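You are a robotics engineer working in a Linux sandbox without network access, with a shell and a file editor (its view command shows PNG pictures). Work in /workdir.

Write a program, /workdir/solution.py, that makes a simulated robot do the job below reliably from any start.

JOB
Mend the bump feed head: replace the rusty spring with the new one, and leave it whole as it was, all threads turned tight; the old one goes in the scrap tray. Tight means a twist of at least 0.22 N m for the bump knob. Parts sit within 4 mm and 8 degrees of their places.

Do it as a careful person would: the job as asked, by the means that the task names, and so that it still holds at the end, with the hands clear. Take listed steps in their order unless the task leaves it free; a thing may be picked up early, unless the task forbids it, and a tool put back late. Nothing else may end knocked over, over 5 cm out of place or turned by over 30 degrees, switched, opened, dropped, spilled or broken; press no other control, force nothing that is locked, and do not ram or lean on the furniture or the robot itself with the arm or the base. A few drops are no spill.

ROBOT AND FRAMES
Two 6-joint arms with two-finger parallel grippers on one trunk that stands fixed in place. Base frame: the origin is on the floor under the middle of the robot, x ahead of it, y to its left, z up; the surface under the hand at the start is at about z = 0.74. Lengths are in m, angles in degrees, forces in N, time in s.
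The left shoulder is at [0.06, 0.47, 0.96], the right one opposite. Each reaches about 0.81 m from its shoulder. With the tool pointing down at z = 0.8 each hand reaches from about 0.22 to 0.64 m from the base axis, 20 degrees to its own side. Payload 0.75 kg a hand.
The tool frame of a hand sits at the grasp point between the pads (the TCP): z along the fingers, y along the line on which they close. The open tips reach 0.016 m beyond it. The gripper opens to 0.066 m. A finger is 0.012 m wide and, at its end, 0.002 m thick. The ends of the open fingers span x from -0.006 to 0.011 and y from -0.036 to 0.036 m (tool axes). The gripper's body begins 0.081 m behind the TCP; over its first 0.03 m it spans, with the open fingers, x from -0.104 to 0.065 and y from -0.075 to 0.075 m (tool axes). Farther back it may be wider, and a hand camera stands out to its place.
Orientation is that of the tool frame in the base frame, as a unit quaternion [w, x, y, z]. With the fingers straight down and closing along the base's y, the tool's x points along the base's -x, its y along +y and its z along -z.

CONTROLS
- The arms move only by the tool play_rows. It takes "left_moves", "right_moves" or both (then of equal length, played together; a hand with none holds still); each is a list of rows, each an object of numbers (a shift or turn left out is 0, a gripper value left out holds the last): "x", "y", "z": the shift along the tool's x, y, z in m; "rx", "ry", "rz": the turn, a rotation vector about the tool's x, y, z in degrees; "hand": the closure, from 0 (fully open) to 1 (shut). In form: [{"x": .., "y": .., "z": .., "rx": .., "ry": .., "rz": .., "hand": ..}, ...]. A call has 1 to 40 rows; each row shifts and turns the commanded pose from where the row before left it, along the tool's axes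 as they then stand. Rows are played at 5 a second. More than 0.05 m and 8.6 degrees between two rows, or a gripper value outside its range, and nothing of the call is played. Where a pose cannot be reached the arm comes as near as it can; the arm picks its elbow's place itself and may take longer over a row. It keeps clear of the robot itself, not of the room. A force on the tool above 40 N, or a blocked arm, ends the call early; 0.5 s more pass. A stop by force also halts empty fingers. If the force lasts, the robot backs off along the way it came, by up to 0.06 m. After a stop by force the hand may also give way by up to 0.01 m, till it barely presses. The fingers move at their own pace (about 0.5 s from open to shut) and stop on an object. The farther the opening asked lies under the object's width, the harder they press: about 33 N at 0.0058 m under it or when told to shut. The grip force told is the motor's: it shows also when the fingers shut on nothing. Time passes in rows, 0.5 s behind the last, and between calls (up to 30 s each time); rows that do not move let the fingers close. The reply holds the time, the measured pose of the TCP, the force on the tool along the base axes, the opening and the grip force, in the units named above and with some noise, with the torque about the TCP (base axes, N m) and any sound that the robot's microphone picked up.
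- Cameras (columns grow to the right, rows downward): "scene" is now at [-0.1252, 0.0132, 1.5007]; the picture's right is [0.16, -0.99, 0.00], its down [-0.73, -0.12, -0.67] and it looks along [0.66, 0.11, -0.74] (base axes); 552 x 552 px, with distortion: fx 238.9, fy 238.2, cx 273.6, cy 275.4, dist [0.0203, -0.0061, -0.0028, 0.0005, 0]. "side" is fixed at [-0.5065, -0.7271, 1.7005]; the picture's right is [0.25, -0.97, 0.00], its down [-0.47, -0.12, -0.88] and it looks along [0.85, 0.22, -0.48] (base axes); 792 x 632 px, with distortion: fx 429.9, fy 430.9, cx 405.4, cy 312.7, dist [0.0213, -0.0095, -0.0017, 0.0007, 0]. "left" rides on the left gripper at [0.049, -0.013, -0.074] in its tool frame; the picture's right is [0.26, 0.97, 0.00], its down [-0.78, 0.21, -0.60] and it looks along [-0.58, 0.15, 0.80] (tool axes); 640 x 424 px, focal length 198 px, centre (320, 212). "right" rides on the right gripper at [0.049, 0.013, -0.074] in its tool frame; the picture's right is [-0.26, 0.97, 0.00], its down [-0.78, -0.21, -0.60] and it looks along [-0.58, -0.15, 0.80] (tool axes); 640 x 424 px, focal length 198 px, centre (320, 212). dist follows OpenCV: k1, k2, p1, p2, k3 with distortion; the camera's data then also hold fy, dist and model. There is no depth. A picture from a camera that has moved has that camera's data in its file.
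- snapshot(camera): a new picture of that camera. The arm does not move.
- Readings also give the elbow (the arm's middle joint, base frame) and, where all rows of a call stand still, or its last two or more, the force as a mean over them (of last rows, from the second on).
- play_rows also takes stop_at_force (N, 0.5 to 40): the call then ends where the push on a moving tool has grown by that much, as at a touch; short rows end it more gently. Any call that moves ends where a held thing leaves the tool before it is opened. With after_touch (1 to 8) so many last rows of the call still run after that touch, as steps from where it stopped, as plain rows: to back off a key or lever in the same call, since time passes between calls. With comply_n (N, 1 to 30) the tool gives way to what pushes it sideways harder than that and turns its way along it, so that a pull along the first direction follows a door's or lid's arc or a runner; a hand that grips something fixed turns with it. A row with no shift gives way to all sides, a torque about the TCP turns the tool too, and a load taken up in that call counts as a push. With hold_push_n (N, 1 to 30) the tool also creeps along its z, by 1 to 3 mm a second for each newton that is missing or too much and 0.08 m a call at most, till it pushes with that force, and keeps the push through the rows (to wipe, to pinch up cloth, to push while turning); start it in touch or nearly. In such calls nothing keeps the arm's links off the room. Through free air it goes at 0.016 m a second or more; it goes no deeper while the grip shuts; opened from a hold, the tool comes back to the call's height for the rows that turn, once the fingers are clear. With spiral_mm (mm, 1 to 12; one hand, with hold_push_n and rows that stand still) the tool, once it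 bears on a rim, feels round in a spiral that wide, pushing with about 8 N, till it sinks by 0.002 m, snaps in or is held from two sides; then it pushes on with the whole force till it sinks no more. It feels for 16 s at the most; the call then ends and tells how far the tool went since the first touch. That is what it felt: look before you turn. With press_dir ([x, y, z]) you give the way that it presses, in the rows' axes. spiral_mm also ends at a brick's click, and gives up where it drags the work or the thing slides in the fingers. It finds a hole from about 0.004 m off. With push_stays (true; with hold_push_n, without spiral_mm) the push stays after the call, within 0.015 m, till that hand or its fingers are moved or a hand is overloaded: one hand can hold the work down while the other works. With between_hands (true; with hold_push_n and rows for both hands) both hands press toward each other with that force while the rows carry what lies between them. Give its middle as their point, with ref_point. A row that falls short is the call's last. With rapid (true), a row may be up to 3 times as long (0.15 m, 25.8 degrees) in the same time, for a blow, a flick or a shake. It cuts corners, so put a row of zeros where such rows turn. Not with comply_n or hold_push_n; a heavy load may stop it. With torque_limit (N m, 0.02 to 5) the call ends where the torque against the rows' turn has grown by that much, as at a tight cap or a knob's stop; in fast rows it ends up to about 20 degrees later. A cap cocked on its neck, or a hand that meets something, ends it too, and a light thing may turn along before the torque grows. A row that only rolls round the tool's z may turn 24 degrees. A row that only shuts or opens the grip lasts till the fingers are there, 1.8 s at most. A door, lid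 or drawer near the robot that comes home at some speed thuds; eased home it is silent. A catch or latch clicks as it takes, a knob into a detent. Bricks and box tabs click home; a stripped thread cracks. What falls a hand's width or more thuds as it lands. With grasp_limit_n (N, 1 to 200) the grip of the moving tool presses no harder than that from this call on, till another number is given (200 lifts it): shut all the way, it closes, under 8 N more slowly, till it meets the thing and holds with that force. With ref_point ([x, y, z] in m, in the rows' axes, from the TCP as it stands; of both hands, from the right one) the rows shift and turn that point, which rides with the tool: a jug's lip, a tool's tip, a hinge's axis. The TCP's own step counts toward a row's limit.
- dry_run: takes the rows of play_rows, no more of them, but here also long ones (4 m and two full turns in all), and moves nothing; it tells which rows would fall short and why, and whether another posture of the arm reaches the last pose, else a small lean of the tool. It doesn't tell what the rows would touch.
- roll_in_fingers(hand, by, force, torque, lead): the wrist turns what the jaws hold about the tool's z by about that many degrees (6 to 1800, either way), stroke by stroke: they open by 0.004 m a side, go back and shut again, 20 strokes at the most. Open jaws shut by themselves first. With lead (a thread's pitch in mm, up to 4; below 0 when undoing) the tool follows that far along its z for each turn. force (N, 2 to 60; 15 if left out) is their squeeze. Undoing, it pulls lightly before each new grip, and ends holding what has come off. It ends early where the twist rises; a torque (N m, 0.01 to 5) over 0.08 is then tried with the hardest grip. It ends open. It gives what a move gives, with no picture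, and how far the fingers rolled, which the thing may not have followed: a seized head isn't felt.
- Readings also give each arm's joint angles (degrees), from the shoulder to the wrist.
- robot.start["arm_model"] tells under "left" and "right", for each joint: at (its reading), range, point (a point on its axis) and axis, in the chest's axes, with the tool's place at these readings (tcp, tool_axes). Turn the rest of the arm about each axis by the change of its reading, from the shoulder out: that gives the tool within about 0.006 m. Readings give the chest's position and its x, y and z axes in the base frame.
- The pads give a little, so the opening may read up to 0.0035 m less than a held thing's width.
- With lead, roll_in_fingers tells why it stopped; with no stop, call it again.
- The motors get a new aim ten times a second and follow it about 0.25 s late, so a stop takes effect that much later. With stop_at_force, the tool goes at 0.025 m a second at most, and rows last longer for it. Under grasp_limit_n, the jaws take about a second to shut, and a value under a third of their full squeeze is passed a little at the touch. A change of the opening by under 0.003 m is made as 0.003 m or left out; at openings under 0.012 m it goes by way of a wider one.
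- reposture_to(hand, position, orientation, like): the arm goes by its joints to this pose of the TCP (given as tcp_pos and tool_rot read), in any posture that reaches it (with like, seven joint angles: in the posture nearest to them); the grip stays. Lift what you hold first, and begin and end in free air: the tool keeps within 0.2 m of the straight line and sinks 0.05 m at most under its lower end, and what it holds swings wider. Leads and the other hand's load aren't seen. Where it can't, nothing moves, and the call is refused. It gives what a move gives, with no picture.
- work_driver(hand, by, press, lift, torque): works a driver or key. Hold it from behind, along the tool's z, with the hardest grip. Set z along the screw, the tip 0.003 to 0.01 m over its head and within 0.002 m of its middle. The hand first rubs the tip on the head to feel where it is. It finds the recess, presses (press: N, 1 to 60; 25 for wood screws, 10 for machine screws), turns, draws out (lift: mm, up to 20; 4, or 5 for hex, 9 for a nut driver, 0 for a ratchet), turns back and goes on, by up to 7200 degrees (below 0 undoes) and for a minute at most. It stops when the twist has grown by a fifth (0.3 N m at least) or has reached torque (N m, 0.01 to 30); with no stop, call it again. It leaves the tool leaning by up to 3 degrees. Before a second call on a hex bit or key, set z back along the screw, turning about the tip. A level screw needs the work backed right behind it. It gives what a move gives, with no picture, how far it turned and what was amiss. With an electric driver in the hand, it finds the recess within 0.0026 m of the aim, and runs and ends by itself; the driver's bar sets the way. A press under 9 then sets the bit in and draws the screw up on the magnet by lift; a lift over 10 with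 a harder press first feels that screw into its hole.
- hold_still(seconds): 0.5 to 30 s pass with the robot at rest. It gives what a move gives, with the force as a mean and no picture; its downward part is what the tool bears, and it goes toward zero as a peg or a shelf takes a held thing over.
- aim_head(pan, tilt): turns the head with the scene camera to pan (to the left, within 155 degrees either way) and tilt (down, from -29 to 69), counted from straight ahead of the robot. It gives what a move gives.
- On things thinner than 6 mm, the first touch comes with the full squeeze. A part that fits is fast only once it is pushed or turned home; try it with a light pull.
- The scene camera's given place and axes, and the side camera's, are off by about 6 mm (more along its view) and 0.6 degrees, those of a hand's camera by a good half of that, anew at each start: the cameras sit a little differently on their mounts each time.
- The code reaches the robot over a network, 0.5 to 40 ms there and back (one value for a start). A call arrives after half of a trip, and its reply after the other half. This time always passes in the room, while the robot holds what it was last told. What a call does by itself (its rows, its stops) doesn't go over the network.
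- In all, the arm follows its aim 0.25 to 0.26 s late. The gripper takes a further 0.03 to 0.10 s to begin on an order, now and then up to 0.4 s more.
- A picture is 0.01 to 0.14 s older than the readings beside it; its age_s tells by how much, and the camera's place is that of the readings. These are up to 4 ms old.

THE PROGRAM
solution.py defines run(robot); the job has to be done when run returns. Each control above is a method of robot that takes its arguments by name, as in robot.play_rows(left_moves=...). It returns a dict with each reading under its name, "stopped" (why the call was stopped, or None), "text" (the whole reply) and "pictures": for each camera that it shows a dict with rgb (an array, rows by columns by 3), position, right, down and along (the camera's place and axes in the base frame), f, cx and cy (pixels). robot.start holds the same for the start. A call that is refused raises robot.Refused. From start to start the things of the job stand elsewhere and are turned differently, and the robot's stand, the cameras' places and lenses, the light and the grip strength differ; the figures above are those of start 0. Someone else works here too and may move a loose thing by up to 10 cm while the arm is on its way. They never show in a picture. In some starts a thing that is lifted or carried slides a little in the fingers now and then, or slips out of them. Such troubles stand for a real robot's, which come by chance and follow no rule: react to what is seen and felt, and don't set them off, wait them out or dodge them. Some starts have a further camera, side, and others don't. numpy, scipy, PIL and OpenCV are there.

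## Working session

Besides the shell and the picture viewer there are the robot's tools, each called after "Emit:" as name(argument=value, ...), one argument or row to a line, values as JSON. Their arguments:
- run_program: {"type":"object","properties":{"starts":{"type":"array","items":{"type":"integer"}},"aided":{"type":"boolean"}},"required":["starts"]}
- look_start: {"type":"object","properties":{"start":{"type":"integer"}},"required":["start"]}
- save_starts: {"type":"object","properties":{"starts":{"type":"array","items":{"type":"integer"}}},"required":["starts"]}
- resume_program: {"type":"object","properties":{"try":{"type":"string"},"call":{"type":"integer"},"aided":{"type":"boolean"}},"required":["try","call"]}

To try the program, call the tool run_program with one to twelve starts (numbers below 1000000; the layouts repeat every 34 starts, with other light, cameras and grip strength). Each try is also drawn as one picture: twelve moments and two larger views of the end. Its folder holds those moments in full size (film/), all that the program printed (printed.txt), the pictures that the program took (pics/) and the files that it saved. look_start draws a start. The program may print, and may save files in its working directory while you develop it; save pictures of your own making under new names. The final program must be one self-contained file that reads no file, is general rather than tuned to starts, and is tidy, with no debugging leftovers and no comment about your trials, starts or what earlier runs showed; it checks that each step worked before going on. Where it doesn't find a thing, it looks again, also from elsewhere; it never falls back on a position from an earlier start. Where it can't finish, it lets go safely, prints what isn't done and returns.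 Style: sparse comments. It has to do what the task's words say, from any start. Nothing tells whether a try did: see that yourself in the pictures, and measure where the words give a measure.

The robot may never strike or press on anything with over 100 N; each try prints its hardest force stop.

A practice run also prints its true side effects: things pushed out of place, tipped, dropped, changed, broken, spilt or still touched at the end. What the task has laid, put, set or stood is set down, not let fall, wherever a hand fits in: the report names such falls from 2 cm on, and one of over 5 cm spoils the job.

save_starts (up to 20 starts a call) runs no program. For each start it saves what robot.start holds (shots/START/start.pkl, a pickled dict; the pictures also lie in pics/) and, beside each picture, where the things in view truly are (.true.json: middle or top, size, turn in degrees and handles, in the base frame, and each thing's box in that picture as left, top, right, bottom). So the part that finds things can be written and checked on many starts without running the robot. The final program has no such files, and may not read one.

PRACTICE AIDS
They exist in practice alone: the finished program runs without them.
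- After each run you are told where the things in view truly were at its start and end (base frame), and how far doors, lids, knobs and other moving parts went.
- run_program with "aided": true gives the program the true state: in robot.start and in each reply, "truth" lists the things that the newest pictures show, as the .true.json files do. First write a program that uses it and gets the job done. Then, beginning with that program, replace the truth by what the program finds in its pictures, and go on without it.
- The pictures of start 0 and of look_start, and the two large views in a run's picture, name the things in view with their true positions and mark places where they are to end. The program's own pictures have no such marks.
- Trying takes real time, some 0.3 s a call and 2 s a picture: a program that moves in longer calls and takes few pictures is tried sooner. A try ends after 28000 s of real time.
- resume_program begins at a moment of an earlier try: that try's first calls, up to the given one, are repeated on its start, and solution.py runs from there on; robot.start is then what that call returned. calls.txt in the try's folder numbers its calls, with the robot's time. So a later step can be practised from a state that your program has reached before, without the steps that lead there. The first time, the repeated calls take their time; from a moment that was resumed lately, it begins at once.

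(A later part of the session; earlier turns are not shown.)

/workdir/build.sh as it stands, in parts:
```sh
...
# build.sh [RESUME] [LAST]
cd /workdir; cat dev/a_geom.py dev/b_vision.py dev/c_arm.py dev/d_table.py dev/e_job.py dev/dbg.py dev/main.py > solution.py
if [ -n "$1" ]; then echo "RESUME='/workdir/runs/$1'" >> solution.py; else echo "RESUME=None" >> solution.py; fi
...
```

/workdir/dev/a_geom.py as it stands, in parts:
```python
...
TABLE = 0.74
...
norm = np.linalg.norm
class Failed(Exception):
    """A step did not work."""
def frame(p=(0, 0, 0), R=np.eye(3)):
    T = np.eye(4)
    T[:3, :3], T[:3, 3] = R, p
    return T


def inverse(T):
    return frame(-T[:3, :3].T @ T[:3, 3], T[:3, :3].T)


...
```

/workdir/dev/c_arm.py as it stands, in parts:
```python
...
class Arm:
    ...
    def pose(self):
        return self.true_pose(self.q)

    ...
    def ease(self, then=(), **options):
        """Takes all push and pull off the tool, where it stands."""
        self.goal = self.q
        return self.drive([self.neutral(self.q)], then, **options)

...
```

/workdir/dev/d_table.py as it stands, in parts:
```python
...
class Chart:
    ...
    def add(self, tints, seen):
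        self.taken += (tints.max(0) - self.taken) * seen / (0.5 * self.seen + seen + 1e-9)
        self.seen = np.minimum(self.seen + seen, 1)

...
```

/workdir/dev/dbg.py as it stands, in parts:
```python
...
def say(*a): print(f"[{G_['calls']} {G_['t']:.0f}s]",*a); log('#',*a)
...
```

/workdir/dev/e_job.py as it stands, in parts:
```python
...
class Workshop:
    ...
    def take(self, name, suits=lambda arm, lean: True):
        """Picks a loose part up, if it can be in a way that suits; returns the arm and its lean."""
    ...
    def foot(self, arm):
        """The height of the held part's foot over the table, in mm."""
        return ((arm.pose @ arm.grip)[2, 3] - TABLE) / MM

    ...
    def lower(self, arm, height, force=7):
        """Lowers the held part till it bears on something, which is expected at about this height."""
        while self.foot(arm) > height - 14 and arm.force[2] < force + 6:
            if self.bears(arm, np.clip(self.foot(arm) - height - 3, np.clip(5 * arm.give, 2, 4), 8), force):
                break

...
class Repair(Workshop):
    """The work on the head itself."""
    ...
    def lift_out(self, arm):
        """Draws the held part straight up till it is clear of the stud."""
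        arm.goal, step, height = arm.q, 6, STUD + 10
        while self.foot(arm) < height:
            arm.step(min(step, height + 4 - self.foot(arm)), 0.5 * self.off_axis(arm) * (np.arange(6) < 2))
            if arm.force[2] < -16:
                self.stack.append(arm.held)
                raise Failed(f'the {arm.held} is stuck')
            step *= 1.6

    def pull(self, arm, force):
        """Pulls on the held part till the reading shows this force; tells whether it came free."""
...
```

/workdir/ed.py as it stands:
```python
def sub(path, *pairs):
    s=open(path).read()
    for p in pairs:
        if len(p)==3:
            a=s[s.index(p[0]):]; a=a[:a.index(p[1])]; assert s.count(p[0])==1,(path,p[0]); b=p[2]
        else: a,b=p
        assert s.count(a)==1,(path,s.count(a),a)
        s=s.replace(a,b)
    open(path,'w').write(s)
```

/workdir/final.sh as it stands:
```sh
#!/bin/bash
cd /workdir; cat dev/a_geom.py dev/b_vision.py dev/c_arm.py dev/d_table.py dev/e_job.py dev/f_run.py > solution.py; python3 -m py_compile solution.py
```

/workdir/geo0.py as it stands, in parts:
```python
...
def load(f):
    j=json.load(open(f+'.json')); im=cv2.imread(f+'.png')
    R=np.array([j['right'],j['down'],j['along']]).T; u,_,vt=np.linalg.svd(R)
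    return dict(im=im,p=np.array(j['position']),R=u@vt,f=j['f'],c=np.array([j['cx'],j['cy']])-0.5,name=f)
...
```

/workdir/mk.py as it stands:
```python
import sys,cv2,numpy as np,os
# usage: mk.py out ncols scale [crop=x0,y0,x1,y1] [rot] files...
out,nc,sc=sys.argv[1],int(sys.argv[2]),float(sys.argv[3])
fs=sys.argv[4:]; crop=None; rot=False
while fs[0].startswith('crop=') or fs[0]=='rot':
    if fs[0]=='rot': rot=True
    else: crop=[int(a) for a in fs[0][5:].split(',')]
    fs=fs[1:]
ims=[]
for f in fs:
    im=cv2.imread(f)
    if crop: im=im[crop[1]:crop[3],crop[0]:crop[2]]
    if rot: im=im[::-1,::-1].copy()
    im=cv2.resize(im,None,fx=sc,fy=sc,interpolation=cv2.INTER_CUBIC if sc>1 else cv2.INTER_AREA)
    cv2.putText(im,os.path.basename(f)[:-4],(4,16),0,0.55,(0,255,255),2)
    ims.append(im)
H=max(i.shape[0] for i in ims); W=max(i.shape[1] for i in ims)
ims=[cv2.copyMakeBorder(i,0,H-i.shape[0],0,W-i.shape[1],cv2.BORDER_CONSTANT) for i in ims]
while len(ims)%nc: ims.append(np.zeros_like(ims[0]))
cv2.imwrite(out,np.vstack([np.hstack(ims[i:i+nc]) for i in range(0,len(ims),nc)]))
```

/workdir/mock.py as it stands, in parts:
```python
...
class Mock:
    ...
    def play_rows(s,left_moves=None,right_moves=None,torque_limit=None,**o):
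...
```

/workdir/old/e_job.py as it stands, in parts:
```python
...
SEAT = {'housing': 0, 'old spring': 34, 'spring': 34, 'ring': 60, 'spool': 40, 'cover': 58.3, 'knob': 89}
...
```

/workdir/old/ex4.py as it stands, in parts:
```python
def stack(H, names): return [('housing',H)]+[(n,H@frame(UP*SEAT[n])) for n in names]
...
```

```bash
cd /workdir; python3 - <<'E'
import glob,cv2,json,numpy as np
heads={146:(.37,.18),147:(.37,.13),182:(.37,.13),149:(.37,.13),150:(.42,.08),151:(.42,.08),152:(.42,.08),153:(.37,.13),154:(.47,.23),155:(.42,.13),156:(.47,-.07),
157:(.42,.13),158:(.37,.08),159:(.37,.08),160:(.42,.18),161:(.495,-.099),162:(.42,.18),163:(.42,.03),164:(.42,.08),165:(.37,.18),166:(.37,.13),167:(.47,.18)}
def cam(f): return json.load(open(f[:-4]+'.json'))
def crop(f,p,half,n=126):
    im=cv2.imread(f); j=cam(f)
    d=np.array(p)-j['position']; z=d@j['along']
    u,v=j['cx']+j['f']*(d@j['right'])/z, j['cy']+j['f']*(d@j['down'])/z
    h=int(np.clip(half*j['f']/z,40,170))
    return cv2.resize(cv2.getRectSubPix(im,(2*h,2*h),(float(u),float(v))),(n,n),interpolation=cv2.INTER_AREA)
def tcp(f):
    j=cam(f); side=1 if 'left' in f else -1
    M=np.array([[0.26*side,0.97,0],[-0.78,0.21*side,-0.6],[-0.58,0.15*side,0.8]]).T
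    C=np.array([j['right'],j['down'],j['along']]).T
    R=C@np.linalg.inv(M)
    return np.array(j['position'])-R@[0.049,-0.013*side,-0.074]
rows=[]
for s,h in heads.items():
    fs=[f for f in sorted(glob.glob(f'runs/03[34]_start{s}/pics/*.png')) if '/000_' not in f]
    over=[np.linalg.norm(tcp(f)[:2]-h)<0.04 for f in fs]
    groups=[]
    for i,o in enumerate(over):
        if o and i and over[i-1]: groups[-1].append(i)
        elif o: groups.append([i])
    print(s,len(fs),''.join('H' if o else f.split('_')[-1][0] for o,f in zip(over,fs)))
    row=[crop(fs[g[-1]],[*h,.80],.07) for g in groups[-5:]]
    cv2.putText(row[0],str(s),(2,14),0,.5,(0,255,255),2)
    rows.append(np.hstack(row))
cv2.imwrite('v/end_c.png',np.hstack([np.vstack(rows[:11]),np.vstack(rows[11:])]))
E
```

```text
146 63 rrrHHHHHllHHllHHllHHllHHllrrrlllllrrllHHHllHHHllHHHllHHHllHHHrr
147 62 rrrHHHHHllHHllHHllHHllHHllrrrrrrrrllHHHllHHHllHHHlllHHHllHHHrr
182 65 rrrHHHHHllHHllHHllHHllHHllrrrrrrrrrrrrllHHHllHHHllHHHllHHHllHHHrr
149 65 rrrHHHHHllHHllHHllHHllHHllrrrrrrrrrrrrllHHHllHHHllHHHllHHHllHHHrr
150 65 rrrlHHHHllHHllHHllHHllHHllrrrrrrrrrrrrllHHHllHHHllHHHllHHHllHHHrr
151 71 rrrHHHHHllHHllHHllHHllHHllrrrrrrrrrrrrrrllHHHHHHHllHHHllHHHllHHHllHHHrr
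152 71 rrrHHHHHllHHllHlHHHllHHllHHllrrrrrrrrllHHHlllrrrrllHHHllHHHllHHHllHHHrr
153 65 rrrHHHHHllHHllHHllHHllHHllrrrrrrrrrrrrllHHHllHHHllHHHllHHHllHHHrr
154 61 lrrrHHHHHllHHllHHllHHllHHlllllrrrrllHHHllHHHllHHHllHHHllHHHll
155 61 rrrHHHHHllHHllHHllHHllHHllrrrrrrrrllHHHllHHHllHHHllHHHllHHHrr
156 61 lllrrrHHrrHHrrHHHrrHHrrHHrrrrrllllrrHHHrrHHHrrHHHrrHHHrrHHHrr
157 65 rrrHHHHHllHHllHHllHHllHHllrrrrrrrrllllllHHHllHHHllHHHllHHHllHHHrr
158 61 rrrHHHHHllHHllHHllHHllHHllrrrrrrrrllHHHllHHHllHHHllHHHllHHHrr
159 61 rrrHHHHHllHHllHHllHHllHHllrrrrrrrrllHHHllHHHllHHHllHHHllHHHrr
160 61 rrrHHHHHllHHllHHllHHllHHllrrrrrrrrllHHHllHHHllHHHllHHHllHHHrr
161 56 lllrrrHHrrHHrrHHrrHHrrHHrrrrrrrHHHrrHHHrrHHHrrHHHrrHHHrr
162 56 rrrHHHHHllHHllHHllHHllHHlllllllHHHllHHHllHHHllHHHllHHHll
163 61 rrrlllHHllHHllHHllHHllHHllrrrrrrrrllHHHllHHHllHHHllHHHllHHHrr
164 61 rrrHHHHHllHHllHHllHHllHHllrrrrrrrrllHHHllHHHllHHHllHHHllHHHrr
165 61 rrrllHHHllHHllHHllHHllHHllrrrrrrrrllHHHllHHHllHHHllHHHllHHHrr
166 62 rrrHHHHHllHHllHHllHHllHHllrrrrrrrrllHHHllHHHllHHHlllHHHllHHHrr
167 61 rrrHHHHHllHHllHHllHHllHHllrrrrrrrrllHHHllHHHllHHHllHHHllHHHrr
```

View /workdir/v/end_c.png

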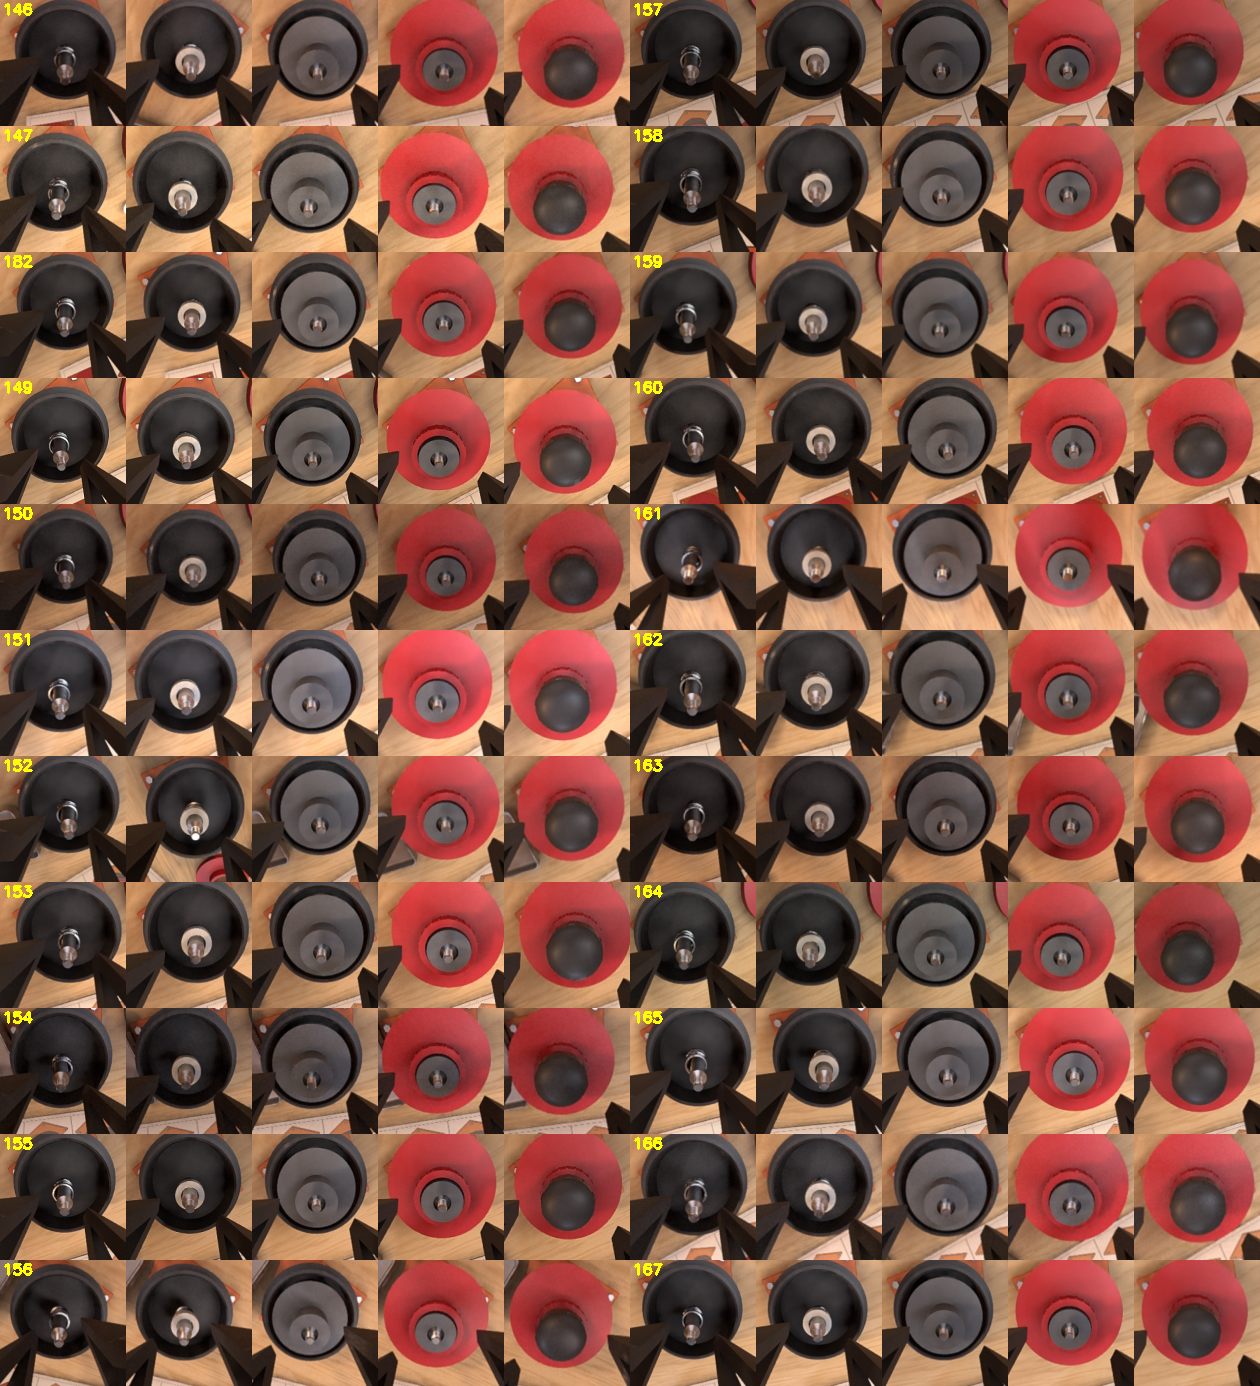

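```bash
cd /workdir && python3 - <<'E'
import glob,json,numpy as np
heads={134:(.37,.13),135:(.37,.23),136:(.42,.08),137:(.37,.18),138:(.47,.08),139:(.37,.08),140:(.47,.13),141:(.42,.23),142:(.42,.18),143:(.42,.13),144:(.42,.03),145:(.42,.08)}
def tcp(f):
    j=json.load(open(f[:-4]+'.json')); side=1 if 'left' in f else -1
    M=np.array([[0.26*side,0.97,0],[-0.78,0.21*side,-0.6],[-0.58,0.15*side,0.8]]).T
    R=np.array([j['right'],j['down'],j['along']]).T@np.linalg.inv(M)
    return np.array(j['position'])-R@[0.049,-0.013*side,-0.074]
for s,h in heads.items():
    fs=[f for f in sorted(glob.glob(f'runs/032_start{s}/pics/*.png')) if '/000_' not in f]
    print(s,len(fs),''.join('H' if np.linalg.norm(tcp(f)[:2]-h)<0.04 else f.split('_')[-1][0] for f in fs))
E
L(){ ls runs/03[234]_start$1/pics/*.png | grep -v /000_ | sed -n "$2p"; }
python3 mk.py v/y.png 6 0.36 $(L 152 15,20) $(L 152 42,47) $(L 156 15,20) $(L 151 43,48) $(L 151 26,37)
```

```text
134 61 rrrHHHHHllHHllHHllHHllHHllrrrrrrrrllHHHllHHHllHHHllHHHllHHHrr
135 56 rrrHlHHHllHHllHHllHHllHHlllllllHHHllHHHllHHHllHHHllHHHll
136 61 rrrHHHHHllHHllHHllHHllHHllrrrrrrrrllHHHllHHHllHHHllHHHllHHHrr
137 65 rrrHHHHHllHHllHHllHHllHHllrrrrrrrrrrllHHHllHHHllHHHllHHHllHHHHHrr
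138 67 rrrlllHHllHHllHHllHHllHHllrrrrrrrrrrrrllHHHllHHHllllHHHllHHHllHHHrr
139 65 rrrHHHHHllHHllHHllHHllHHllrrrrrrrrrrrrllHHHllHHHllHHHllHHHllHHHrr
140 61 rrrHHHHHllHHllHHllHHllHHllrrrrrrrrllHHHllHHHllHHHllHHHllHHHrr
141 61 rrrHHHHHllHHllHHllHHllHHllrrrrrrrrllHHHllHHHllHHHllHHHllHHHrr
142 61 rrrHHHHHllHHllHHllHHllHHllrrrrrrrrllHHHllHHHllHHHllHHHllHHHrr
143 62 rrrHHHHHllHHllHHllHHllHHlllrrllllllHHHllllHHHllHHHllHHHllHHHrr
144 65 rrrlllHHllHHllHHllHHllHHllrrrrrrrrrrrrllHHHllHHHllHHHllHHHllHHHrr
145 63 rrrlllHHllHHllHHllHHllHHllrrrrrrrrllHHHllHHHllHHHllHHHllHHHHHrr
```

View /workdir/v/y.png

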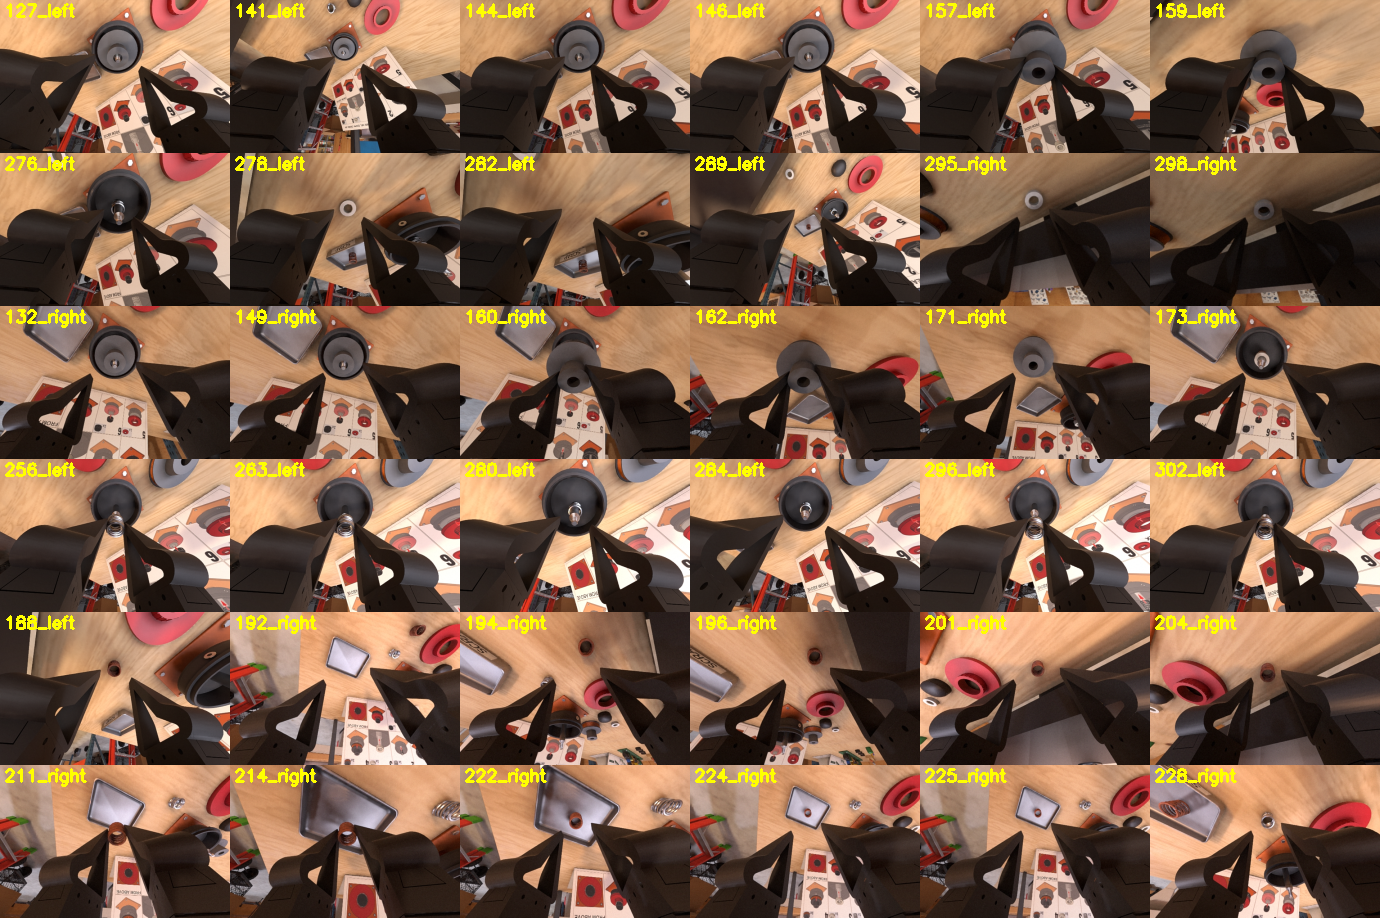

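```bash
cd /workdir && cmp solution.py bak/031/solution_final.py && echo same; for s in 152 156 158; do echo $s; grep -n snapshot runs/03[34]_start$s/calls.txt | sed -n 14,18p | cut -d: -f2- | tr '\n' ';'; echo; done; sed -n 104,126p runs/033_start152/calls.txt | tr '\n' ';'; echo; sed -n 108,134p runs/033_start156/calls.txt | tr '\n' ';'
```

```text
same
152
101 160.8 s snapshot;103 163.4 s snapshot;116 182.2 s snapshot;118 184.1 s snapshot;120 185.0 s snapshot;
156
107 160.4 s snapshot;109 162.9 s snapshot;124 181.4 s snapshot;134 194.6 s snapshot;136 198.3 s snapshot;
158
97 152.8 s snapshot;99 155.4 s snapshot;109 169.2 s snapshot;111 172.7 s snapshot;119 180.2 s snapshot;
104 164.7 s play_rows;105 166.2 s play_rows;106 167.6 s play_rows;107 169.2 s play_rows;108 170.4 s play_rows;109 171.5 s play_rows;110 173.1 s play_rows;111 175.3 s play_rows;112 177.7 s play_rows;113 178.8 s play_rows;114 180.6 s play_rows;115 182.1 s play_rows;116 182.2 s snapshot;117 184.1 s play_rows;118 184.1 s snapshot;119 184.9 s play_rows;120 185.0 s snapshot;121 186.2 s play_rows;122 187.7 s play_rows;123 188.9 s play_rows;124 190.6 s play_rows;125 191.7 s play_rows;126 192.9 s play_rows;
108 162.9 s play_rows;109 162.9 s snapshot;110 164.1 s play_rows;111 165.6 s play_rows;112 166.7 s play_rows;113 167.7 s play_rows;114 168.4 s play_rows;115 169.3 s play_rows;116 170.9 s play_rows;117 172.1 s play_rows;118 173.2 s play_rows;119 174.9 s play_rows;120 177.1 s play_rows;121 178.2 s play_rows;122 180.1 s play_rows;123 181.4 s play_rows;124 181.4 s snapshot;125 182.4 s play_rows;126 183.9 s play_rows;127 185.3 s play_rows;128 186.9 s play_rows;129 187.8 s play_rows;130 188.9 s play_rows;131 190.5 s play_rows;132 192.6 s play_rows;133 194.6 s play_rows;134 194.6 s snapshot;
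```

```bash
cd /workdir; cat > solution.py <<'E'
def run(robot):
    s = robot.start
    print('stopped:', s.get('stopped'))
    print([l for l in s.get('text', '').splitlines() if not any(k in l for k in ('joint', 'elbow', 'chest', 'tool_rot', 'head pan'))])
E
```

```text
(no output)
```

Emit:
resume_program(
  try="033_start152",
  call=111,
)

```text
start 152: the program ran to its end; ended at 175 s after 0 calls; force stops 0; side effects: th spool is still touched; picture: runs/035_start152/film.png
truly, at the start (base frame, m): new spring middle [0.301, 0.101, 0.753], turned 154.0 degrees; head cover middle [0.42, 0.08, 0.812], turned -90.0 degrees; bump knob middle [0.42, 0.08, 0.841], turned -90.0 degrees; scrap tray top [0.419, -0.066, 0.744], turned -101.0 degrees; scrap tray middle [0.419, -0.066, 0.751], turned -101.0 degrees; leaflet middle [0.669, 0.054, 0.873], turned -74.0 degrees
truly, at the end (base frame, m): new spring middle [0.301, 0.101, 0.753], turned 154.0 degrees; wound spool middle [0.42, 0.08, 0.858], turned -90.0 degrees; head cover middle [0.404, 0.232, 0.753], turned -76.0 degrees; bump knob middle [0.318, 0.176, 0.751], turned -24.0 degrees; rusty spring middle [0.42, 0.08, 0.787], turned -90.0 degrees; scrap tray top [0.419, -0.066, 0.744], turned -101.0 degrees; scrap tray middle [0.419, -0.066, 0.751], turned -101.0 degrees; leaflet middle [0.669, 0.054, 0.873], turned -74.0 degrees
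stopped: None
['t: 175.3', 'left_tcp_pos: [0.4216, 0.0821, 0.8788]', 'left_contact_force: [0.3, -1.4, -5.8]', 'left_ft_torque: [-0.08, -0.06, -0.01]', 'left_finger_gap: 0.0369', 'left_finger_force: 32.5', 'right_tcp_pos: [0.2787, -0.4008, 1.0089]', 'right_contact_force: [-0.4, 0.6, -0.5]', 'right_ft_torque: [0.01, 0.0, -0.04]', 'right_finger_gap: 0.066', 'right_finger_force: 0.1']
```

Emit:
resume_program(
  try="033_start156",
  call=120,
)

```text
start 156: the program ran to its end; ended at 177 s after 0 calls; force stops 0; side effects: th spool is still touched; picture: runs/036_start156/film.png
truly, at the start (base frame, m): new spring middle [0.478, 0.077, 0.753], turned 172.0 degrees; head cover middle [0.47, -0.07, 0.812], turned -90.0 degrees; bump knob middle [0.47, -0.07, 0.841], turned -90.0 degrees; scrap tray top [0.485, -0.201, 0.744], turned 163.0 degrees; scrap tray middle [0.485, -0.201, 0.751], turned 163.0 degrees
truly, at the end (base frame, m): new spring middle [0.478, 0.077, 0.753], turned 172.0 degrees; wound spool middle [0.47, -0.07, 0.843], turned -90.0 degrees; head cover middle [0.325, -0.081, 0.753], turned -78.0 degrees; bump knob middle [0.365, -0.173, 0.751], turned -17.0 degrees; scrap tray top [0.485, -0.201, 0.744], turned 163.0 degrees; scrap tray middle [0.485, -0.201, 0.751], turned 163.0 degrees; leaflet middle [0.72, -0.023, 0.873], turned -81.0 degrees; hose coupler middle [0.32, 0.525, 0.765], turned -90.0 degrees; nozzle cap middle [0.395, 0.55, 0.748], turned -90.0 degrees
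stopped: None
['t: 177.1', 'left_tcp_pos: [0.2764, 0.4004, 1.0072]', 'left_contact_force: [0.5, -1.1, 0.0]', 'left_ft_torque: [0.01, 0.0, -0.01]', 'left_finger_gap: 0.0659', 'left_finger_force: 0.1', 'right_tcp_pos: [0.4725, -0.069, 0.8642]', 'right_contact_force: [-12.4, -12.9, -25.1]', 'right_ft_torque: [0.31, -0.35, -0.02]', 'right_finger_gap: 0.037', 'right_finger_force: 31.7']
```

```bash
cd /workdir && cp bak/031/solution_final.py solution.py && cmp solution.py runs/034_start167/solution.py && echo "restored, identical to the tested file"
```

```text
restored, identical to the tested file
```

```bash
cd /workdir && cat dev/main.py build.sh && python3 - <<'E'
from ed import sub
sub('dev/e_job.py',("""                self.stack.append(arm.held)
                raise Failed(f'the {arm.held} is stuck')
""","""                self.stack.append(arm.held)
                arm.ease()
                self.lower(arm, SEAT[arm.held])
                raise Failed(f'the {arm.held} is stuck')
"""))
E
diff dev/e_job.py bak/031/e_job.py; ls shots | head -40 | tr '\n' ' '; ls runs/033_start156/pics | head -12 | tr '\n' ' '
```

```text
def run(robot):
    robot=Rob(robot); t0=time.time(); first=0
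    if RESUME:
        job,first,G_['calls']=restore(RESUME,robot)
    else: job=Repair(robot)
    G_['job']=job
    try:
        for k,(what,step,args) in list(enumerate(job.steps()))[first:LAST]:
            dump(f's{k}.pkl',job,k,G_['calls']); log('=====',k,what)
            job.attempt(step,*args)
            if k==0:
                say('head',job.head[:2,3]*1e3,job.main.side,{n:(str(rel(T)[:2]),round(bearing(T[:3,0]))) for n,T in job.loose.items()}); chart_png(job,'chart0.png')
        if LAST is None:
            job.attempt(job.withdraw)
        else: dump(f's{LAST}.pkl',job,LAST,G_['calls'])
        say('DONE')
    except Exception as e:
        say('FAILED in',k,what,repr(e)); log(traceback.format_exc())
    flush()
    if job.head is not None: chart_png(job,'chart1.png')
    say('real',round(time.time()-t0),'cpu',round(time.process_time()))
#!/bin/bash
# build.sh [RESUME] [LAST]
cd /workdir; cat dev/a_geom.py dev/b_vision.py dev/c_arm.py dev/d_table.py dev/e_job.py dev/dbg.py dev/main.py > solution.py
if [ -n "$1" ]; then echo "RESUME='/workdir/runs/$1'" >> solution.py; else echo "RESUME=None" >> solution.py; fi
echo "LAST=${2:-None}" >> solution.py; python3 -m py_compile solution.py
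440,441d439
<                 arm.ease()
<                 self.lower(arm, SEAT[arm.held])
0 1 10 11 12 13 14 15 16 17 18 19 2 20 21 22 23 24 25 26 27 28 29 3 30 31 32 33 4 5 6 65 7 8 9 000_left.json 000_left.png 000_right.json 000_right.png 000_scene.json 000_scene.png 000_side.json 000_side.png 004_left.json 004_left.png 006_left.json 006_left.png 
```

Emit:
save_starts(
  starts=[156],
)

```text
shots/156: start.pkl, pics/000_scene.true.json, pics/000_right.true.json, pics/000_left.true.json, pics/000_side.true.json
```

```bash
cd /workdir; cat dev/a_geom.py dev/b_vision.py dev/c_arm.py dev/d_table.py dev/e_job.py > solution.py; cat >> solution.py <<'E'


def run(robot):
    import pickle
    now = robot.start

    class Proxy:
        start = pickle.load(open('/workdir/shots/156/start.pkl', 'rb'))
        def __getattr__(self, k): return getattr(robot, k)

    job = Repair(Proxy())
    arm = job.arms[1]
    arm.take(now); arm.aim = arm.goal = arm.q
    arm.held = 'spool'
    arm.grip = inverse(arm.pose) @ frame([*arm.pose[:2, 3], TABLE + 0.078])
    step = arm.step
    def logged(*a):
        r = step(*a); print(round(job.foot(arm), 1), arm.force); return r
    arm.step = logged
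    arm.ease()
    job.lower(arm, SEAT['spool'])
E
```

```text
(no output)
```

Emit:
resume_program(
  try="033_start156",
  call=120,
)

```text
start 156: the program ran to its end; ended at 183 s after 5 calls; force stops 0; side effects: th spool is still touched; th spool does not stay where it was left; picture: runs/038_start156/film.png
truly, at the start (base frame, m): new spring middle [0.478, 0.077, 0.753], turned 172.0 degrees; head cover middle [0.47, -0.07, 0.812], turned -90.0 degrees; bump knob middle [0.47, -0.07, 0.841], turned -90.0 degrees; scrap tray top [0.485, -0.201, 0.744], turned 163.0 degrees; scrap tray middle [0.485, -0.201, 0.751], turned 163.0 degrees
truly, at the end (base frame, m): new spring middle [0.478, 0.077, 0.753], turned 172.0 degrees; wound spool middle [0.475, -0.065, 0.85], turned -90.0 degrees; head cover middle [0.325, -0.081, 0.753], turned -78.0 degrees; bump knob middle [0.365, -0.173, 0.751], turned -17.0 degrees; scrap tray top [0.485, -0.201, 0.744], turned 163.0 degrees; scrap tray middle [0.485, -0.201, 0.751], turned 163.0 degrees; leaflet middle [0.72, -0.023, 0.873], turned -81.0 degrees; hose coupler middle [0.32, 0.525, 0.765], turned -90.0 degrees; nozzle cap middle [0.395, 0.55, 0.748], turned -90.0 degrees
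91.3 [-1.6 -0.3 -1.5]
88.7 [6.5 7.2 0.7]
86.4 [4.9 4.8 3.6]
84.3 [ 8.6  7.7 11.4]
```

```bash
cd /workdir && python3 - <<'E'
s=open('solution.py').read()
s=s.replace("    arm.take(now); arm.aim","    now = robot.play_rows(right_moves=[{'z': -0.004}] * 3, stop_at_force=0.5); print(now['stopped'], now['right_tcp_pos'], now['right_contact_force'])\n    arm.take(now); arm.aim")
s=s.replace("TABLE + 0.078])","TABLE + 0.078 + now['right_tcp_pos'][2] - 0.8642])")
open('solution.py','w').write(s)
E
```

```text
(no output)
```

Emit:
resume_program(
  try="033_start156",
  call=120,
)

```text
start 156: the program ran to its end; ended at 186 s after 8 calls; force stops 0; side effects: th spool is still touched; th spool does not stay where it was left; picture: runs/039_start156/film.png
truly, at the start (base frame, m): new spring middle [0.478, 0.077, 0.753], turned 172.0 degrees; head cover middle [0.47, -0.07, 0.812], turned -90.0 degrees; bump knob middle [0.47, -0.07, 0.841], turned -90.0 degrees; scrap tray top [0.485, -0.201, 0.744], turned 163.0 degrees; scrap tray middle [0.485, -0.201, 0.751], turned 163.0 degrees
truly, at the end (base frame, m): new spring middle [0.478, 0.077, 0.753], turned 172.0 degrees; wound spool middle [0.47, -0.069, 0.82], turned -90.0 degrees; head cover middle [0.325, -0.081, 0.753], turned -78.0 degrees; bump knob middle [0.365, -0.173, 0.751], turned -17.0 degrees; scrap tray top [0.485, -0.201, 0.744], turned 163.0 degrees; scrap tray middle [0.485, -0.201, 0.751], turned 163.0 degrees; leaflet middle [0.72, -0.023, 0.873], turned -81.0 degrees; hose coupler middle [0.32, 0.525, 0.765], turned -90.0 degrees; nozzle cap middle [0.395, 0.55, 0.748], turned -90.0 degrees
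stopped in row 1 (right hand): the force on the tool changed by as much as was asked; the commanded pose now lies on the row's line, as far along as the tool got [0.4717, -0.0699, 0.8779] [-13.3, -13.1, -2.6]
83.7 [6.1 4.1 1.8]
79.3 [1.4 2.  2.1]
70.3 [ 0.2 -0.1  2. ]
62.6 [2.2 1.3 3.1]
54.3 [3.6 2.  5.5]
54.1 [ 4.1  5.1 14.8]
```

```bash
cd /workdir && ./build.sh && python3 - <<'E'
s=open('solution.py').read()
a="            if arm.force[2] < -16:\n"
assert s.count(a)==1
s=s.replace(a,"            if arm.force[2] < -16 or forced(self, arm):\n")
s=s.replace("""                self.lower(arm, SEAT[arm.held])
""","""                was = self.foot(arm)
                self.lower(arm, SEAT[arm.held])
                say('stuck', arm.held, round(was), '->', round(self.foot(arm)), 'seat', SEAT[arm.held], 'F', arm.force[2])
""")
s+="""
DONE_=set()
def forced(job, arm):
    if arm.held in ('cover','spool','ring','old spring') and arm.held not in DONE_ and job.foot(arm) > SEAT[arm.held] + 15:
        DONE_.add(arm.held); return True
    return False
"""
open('solution.py','w').write(s)
E
python3 -m py_compile solution.py && echo ok
```

```text
ok
```

Emit:
run_program(
  starts=[156,152,161,143],
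  aided=true,
)

```text
start 156: the program ran to its end; ended at 619 s after 478 calls; force stops 0; side effects: none; picture: runs/040_start156/film.png
truly, at the start (base frame, m): new spring middle [0.478, 0.077, 0.753], turned 172.0 degrees; head cover middle [0.47, -0.07, 0.812], turned -90.0 degrees; bump knob middle [0.47, -0.07, 0.841], turned -90.0 degrees; scrap tray top [0.485, -0.201, 0.744], turned 163.0 degrees; scrap tray middle [0.485, -0.201, 0.751], turned 163.0 degrees
truly, at the end (base frame, m): new spring middle [0.469, -0.071, 0.787], turned 149.0 degrees; head cover middle [0.47, -0.07, 0.812], turned -89.0 degrees; bump knob middle [0.47, -0.07, 0.841], turned 117.0 degrees; rusty spring middle [0.489, -0.201, 0.757], turned -102.0 degrees; scrap tray top [0.485, -0.201, 0.744], turned 163.0 degrees; hose coupler middle [0.32, 0.525, 0.765], turned -90.0 degrees; nozzle cap middle [0.395, 0.55, 0.748], turned -90.0 degrees; scrap tray middle [0.485, -0.201, 0.751], turned 163.0 degrees
[18 23s] head [467.1 -70.2] right {'tray': ('[  16.9 -131.8]', 162), 'spring': ('[  7.8 147. ]', 0)}
[98 151s] stuck cover 81 -> 60 seat 58.3 F 7.7
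[98 151s] MISHAP the cover is stuck
[139 197s] stuck spool 70 -> 40 seat 40 F 12.0
[139 197s] MISHAP the spool is stuck
[174 238s] stuck ring 85 -> 84 seat 60 F 12.4
[174 238s] MISHAP the ring is stuck
[208 278s] stuck old spring 50 -> 34 seat 34 F 7.7
[208 278s] MISHAP the old spring is stuck
[478 619s] DONE
[478 619s] real 792 cpu 34

start 152: the program ran to its end; ended at 658 s after 507 calls; force stops 0; side effects: none; picture: runs/040_start152/film.png
truly, at the start (base frame, m): new spring middle [0.301, 0.101, 0.753], turned 154.0 degrees; head cover middle [0.42, 0.08, 0.812], turned -90.0 degrees; bump knob middle [0.42, 0.08, 0.841], turned -90.0 degrees; scrap tray top [0.419, -0.066, 0.744], turned -101.0 degrees; scrap tray middle [0.419, -0.066, 0.751], turned -101.0 degrees; leaflet middle [0.669, 0.054, 0.873], turned -74.0 degrees
truly, at the end (base frame, m): new spring middle [0.419, 0.079, 0.787], turned 162.0 degrees; head cover middle [0.42, 0.08, 0.812], turned -91.0 degrees; bump knob middle [0.42, 0.08, 0.841], turned 108.0 degrees; rusty spring middle [0.42, -0.065, 0.757], turned -118.0 degrees; scrap tray top [0.419, -0.066, 0.744], turned -101.0 degrees; hose coupler middle [0.27, 0.675, 0.765], turned -90.0 degrees; nozzle cap middle [0.345, 0.7, 0.748], turned -90.0 degrees; scrap tray middle [0.419, -0.066, 0.751], turned -101.0 degrees
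[18 24s] head [416.5  81.1] left {'tray': ('[  -0.5 -147.1]', 78), 'spring': ('[-118.4   22.1]', 0)}
[94 149s] stuck cover 73 -> 59 seat 58.3 F 9.3
[94 149s] MISHAP the cover is stuck
[136 197s] stuck spool 69 -> 40 seat 40 F 10.0
[136 197s] MISHAP the spool is stuck
[175 244s] stuck ring 89 -> 59 seat 60 F 10.5
[175 244s] MISHAP the ring is stuck
[214 289s] stuck old spring 64 -> 34 seat 34 F 9.1
[214 289s] MISHAP the old spring is stuck
[419 519s] MISHAP the thread has not caught
[507 658s] DONE
[507 658s] real 823 cpu 35

start 161: the program ran to its end; ended at 584 s after 446 calls; force stops 0; side effects: none; picture: runs/040_start161/film.png
truly, at the start (base frame, m): new spring middle [0.549, -0.176, 0.753], turned -135.0 degrees; head cover middle [0.495, -0.099, 0.812], turned -135.0 degrees; bump knob middle [0.495, -0.099, 0.841], turned -135.0 degrees; scrap tray top [0.352, -0.13, 0.744], turned 134.0 degrees; leaflet middle [0.626, -0.353, 0.873], turned -141.0 degrees; scrap tray middle [0.352, -0.13, 0.751], turned 134.0 degrees
truly, at the end (base frame, m): new spring middle [0.494, -0.1, 0.787], turned 159.0 degrees; wound spool middle [0.494, -0.099, 0.805], turned -134.0 degrees; head cover middle [0.495, -0.099, 0.812], turned -134.0 degrees; bump knob middle [0.495, -0.099, 0.841], turned 60.0 degrees; rusty spring middle [0.353, -0.134, 0.757], turned -126.0 degrees; scrap tray top [0.352, -0.13, 0.744], turned 134.0 degrees; scrap tray middle [0.352, -0.13, 0.751], turned 134.0 degrees; leaflet middle [0.626, -0.353, 0.873], turned -141.0 degrees
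[18 23s] head [493.4 -87.4] right {'tray': ('[-143.4  -32.6]', 132), 'spring': ('[ 54.  -75.9]', 0)}
[93 147s] stuck cover 75 -> 59 seat 58.3 F 10.0
[93 147s] MISHAP the cover is stuck
[137 196s] stuck spool 65 -> 40 seat 40 F 10.6
[137 196s] MISHAP the spool is stuck
[179 246s] stuck ring 88 -> 58 seat 60 F 9.2
[179 246s] MISHAP the ring is stuck
[217 289s] stuck old spring 61 -> 34 seat 34 F 9.2
[217 289s] MISHAP the old spring is stuck
[446 584s] DONE
[446 584s] real 759 cpu 30

start 143: the program ran to its end; ended at 602 s after 460 calls; force stops 0; side effects: none; picture: runs/040_start143/film.png
truly, at the start (base frame, m): new spring middle [0.485, 0.02, 0.753], turned -45.0 degrees; head cover middle [0.42, 0.13, 0.812], turned -90.0 degrees; bump knob middle [0.42, 0.13, 0.841], turned -90.0 degrees; scrap tray top [0.347, -0.063, 0.744], turned -110.0 degrees; scrap tray middle [0.347, -0.063, 0.751], turned -110.0 degrees; leaflet middle [0.685, 0.227, 0.873], turned -98.0 degrees
truly, at the end (base frame, m): head cover middle [0.42, 0.13, 0.812], turned -93.0 degrees; bump knob middle [0.42, 0.13, 0.841], turned 103.0 degrees; rusty spring middle [0.35, -0.034, 0.757], turned -107.0 degrees; scrap tray top [0.347, -0.063, 0.744], turned -110.0 degrees; hose coupler middle [0.27, 0.725, 0.765], turned -90.0 degrees; scrap tray middle [0.347, -0.063, 0.751], turned -110.0 degrees; nozzle cap middle [0.345, 0.75, 0.748], turned -90.0 degrees
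[18 22s] head [422.1 137.9] left {'tray': ('[ -64.1 -195.9]', 72), 'spring': ('[  71.2 -107.1]', 0)}
[91 146s] stuck cover 80 -> 60 seat 58.3 F 7.5
[91 146s] MISHAP the cover is stuck
[136 195s] stuck spool 70 -> 40 seat 40 F 7.8
[136 195s] MISHAP the spool is stuck
[173 238s] stuck ring 87 -> 65 seat 60 F 9.1
[173 238s] MISHAP the ring is stuck
[208 278s] stuck old spring 51 -> 34 seat 34 F 7.9
[208 278s] MISHAP the old spring is stuck
[460 602s] DONE
[460 602s] real 771 cpu 32
```

```bash
cd /workdir && ./final.sh && diff solution.py bak/031/solution_final.py; mkdir -p bak/040 && cp dev/* bak/040/ 2>/dev/null; cp solution.py bak/040/solution_final.py; grep -nE "open\(|pickle|truth|import " solution.py; awk 'length>120' solution.py | wc -l
```

```text
1214,1215d1213
<                 arm.ease()
<                 self.lower(arm, SEAT[arm.held])
6:from collections import namedtuple
8:import cv2
9:import numpy as np
10:from scipy.spatial.transform import Rotation
0
```

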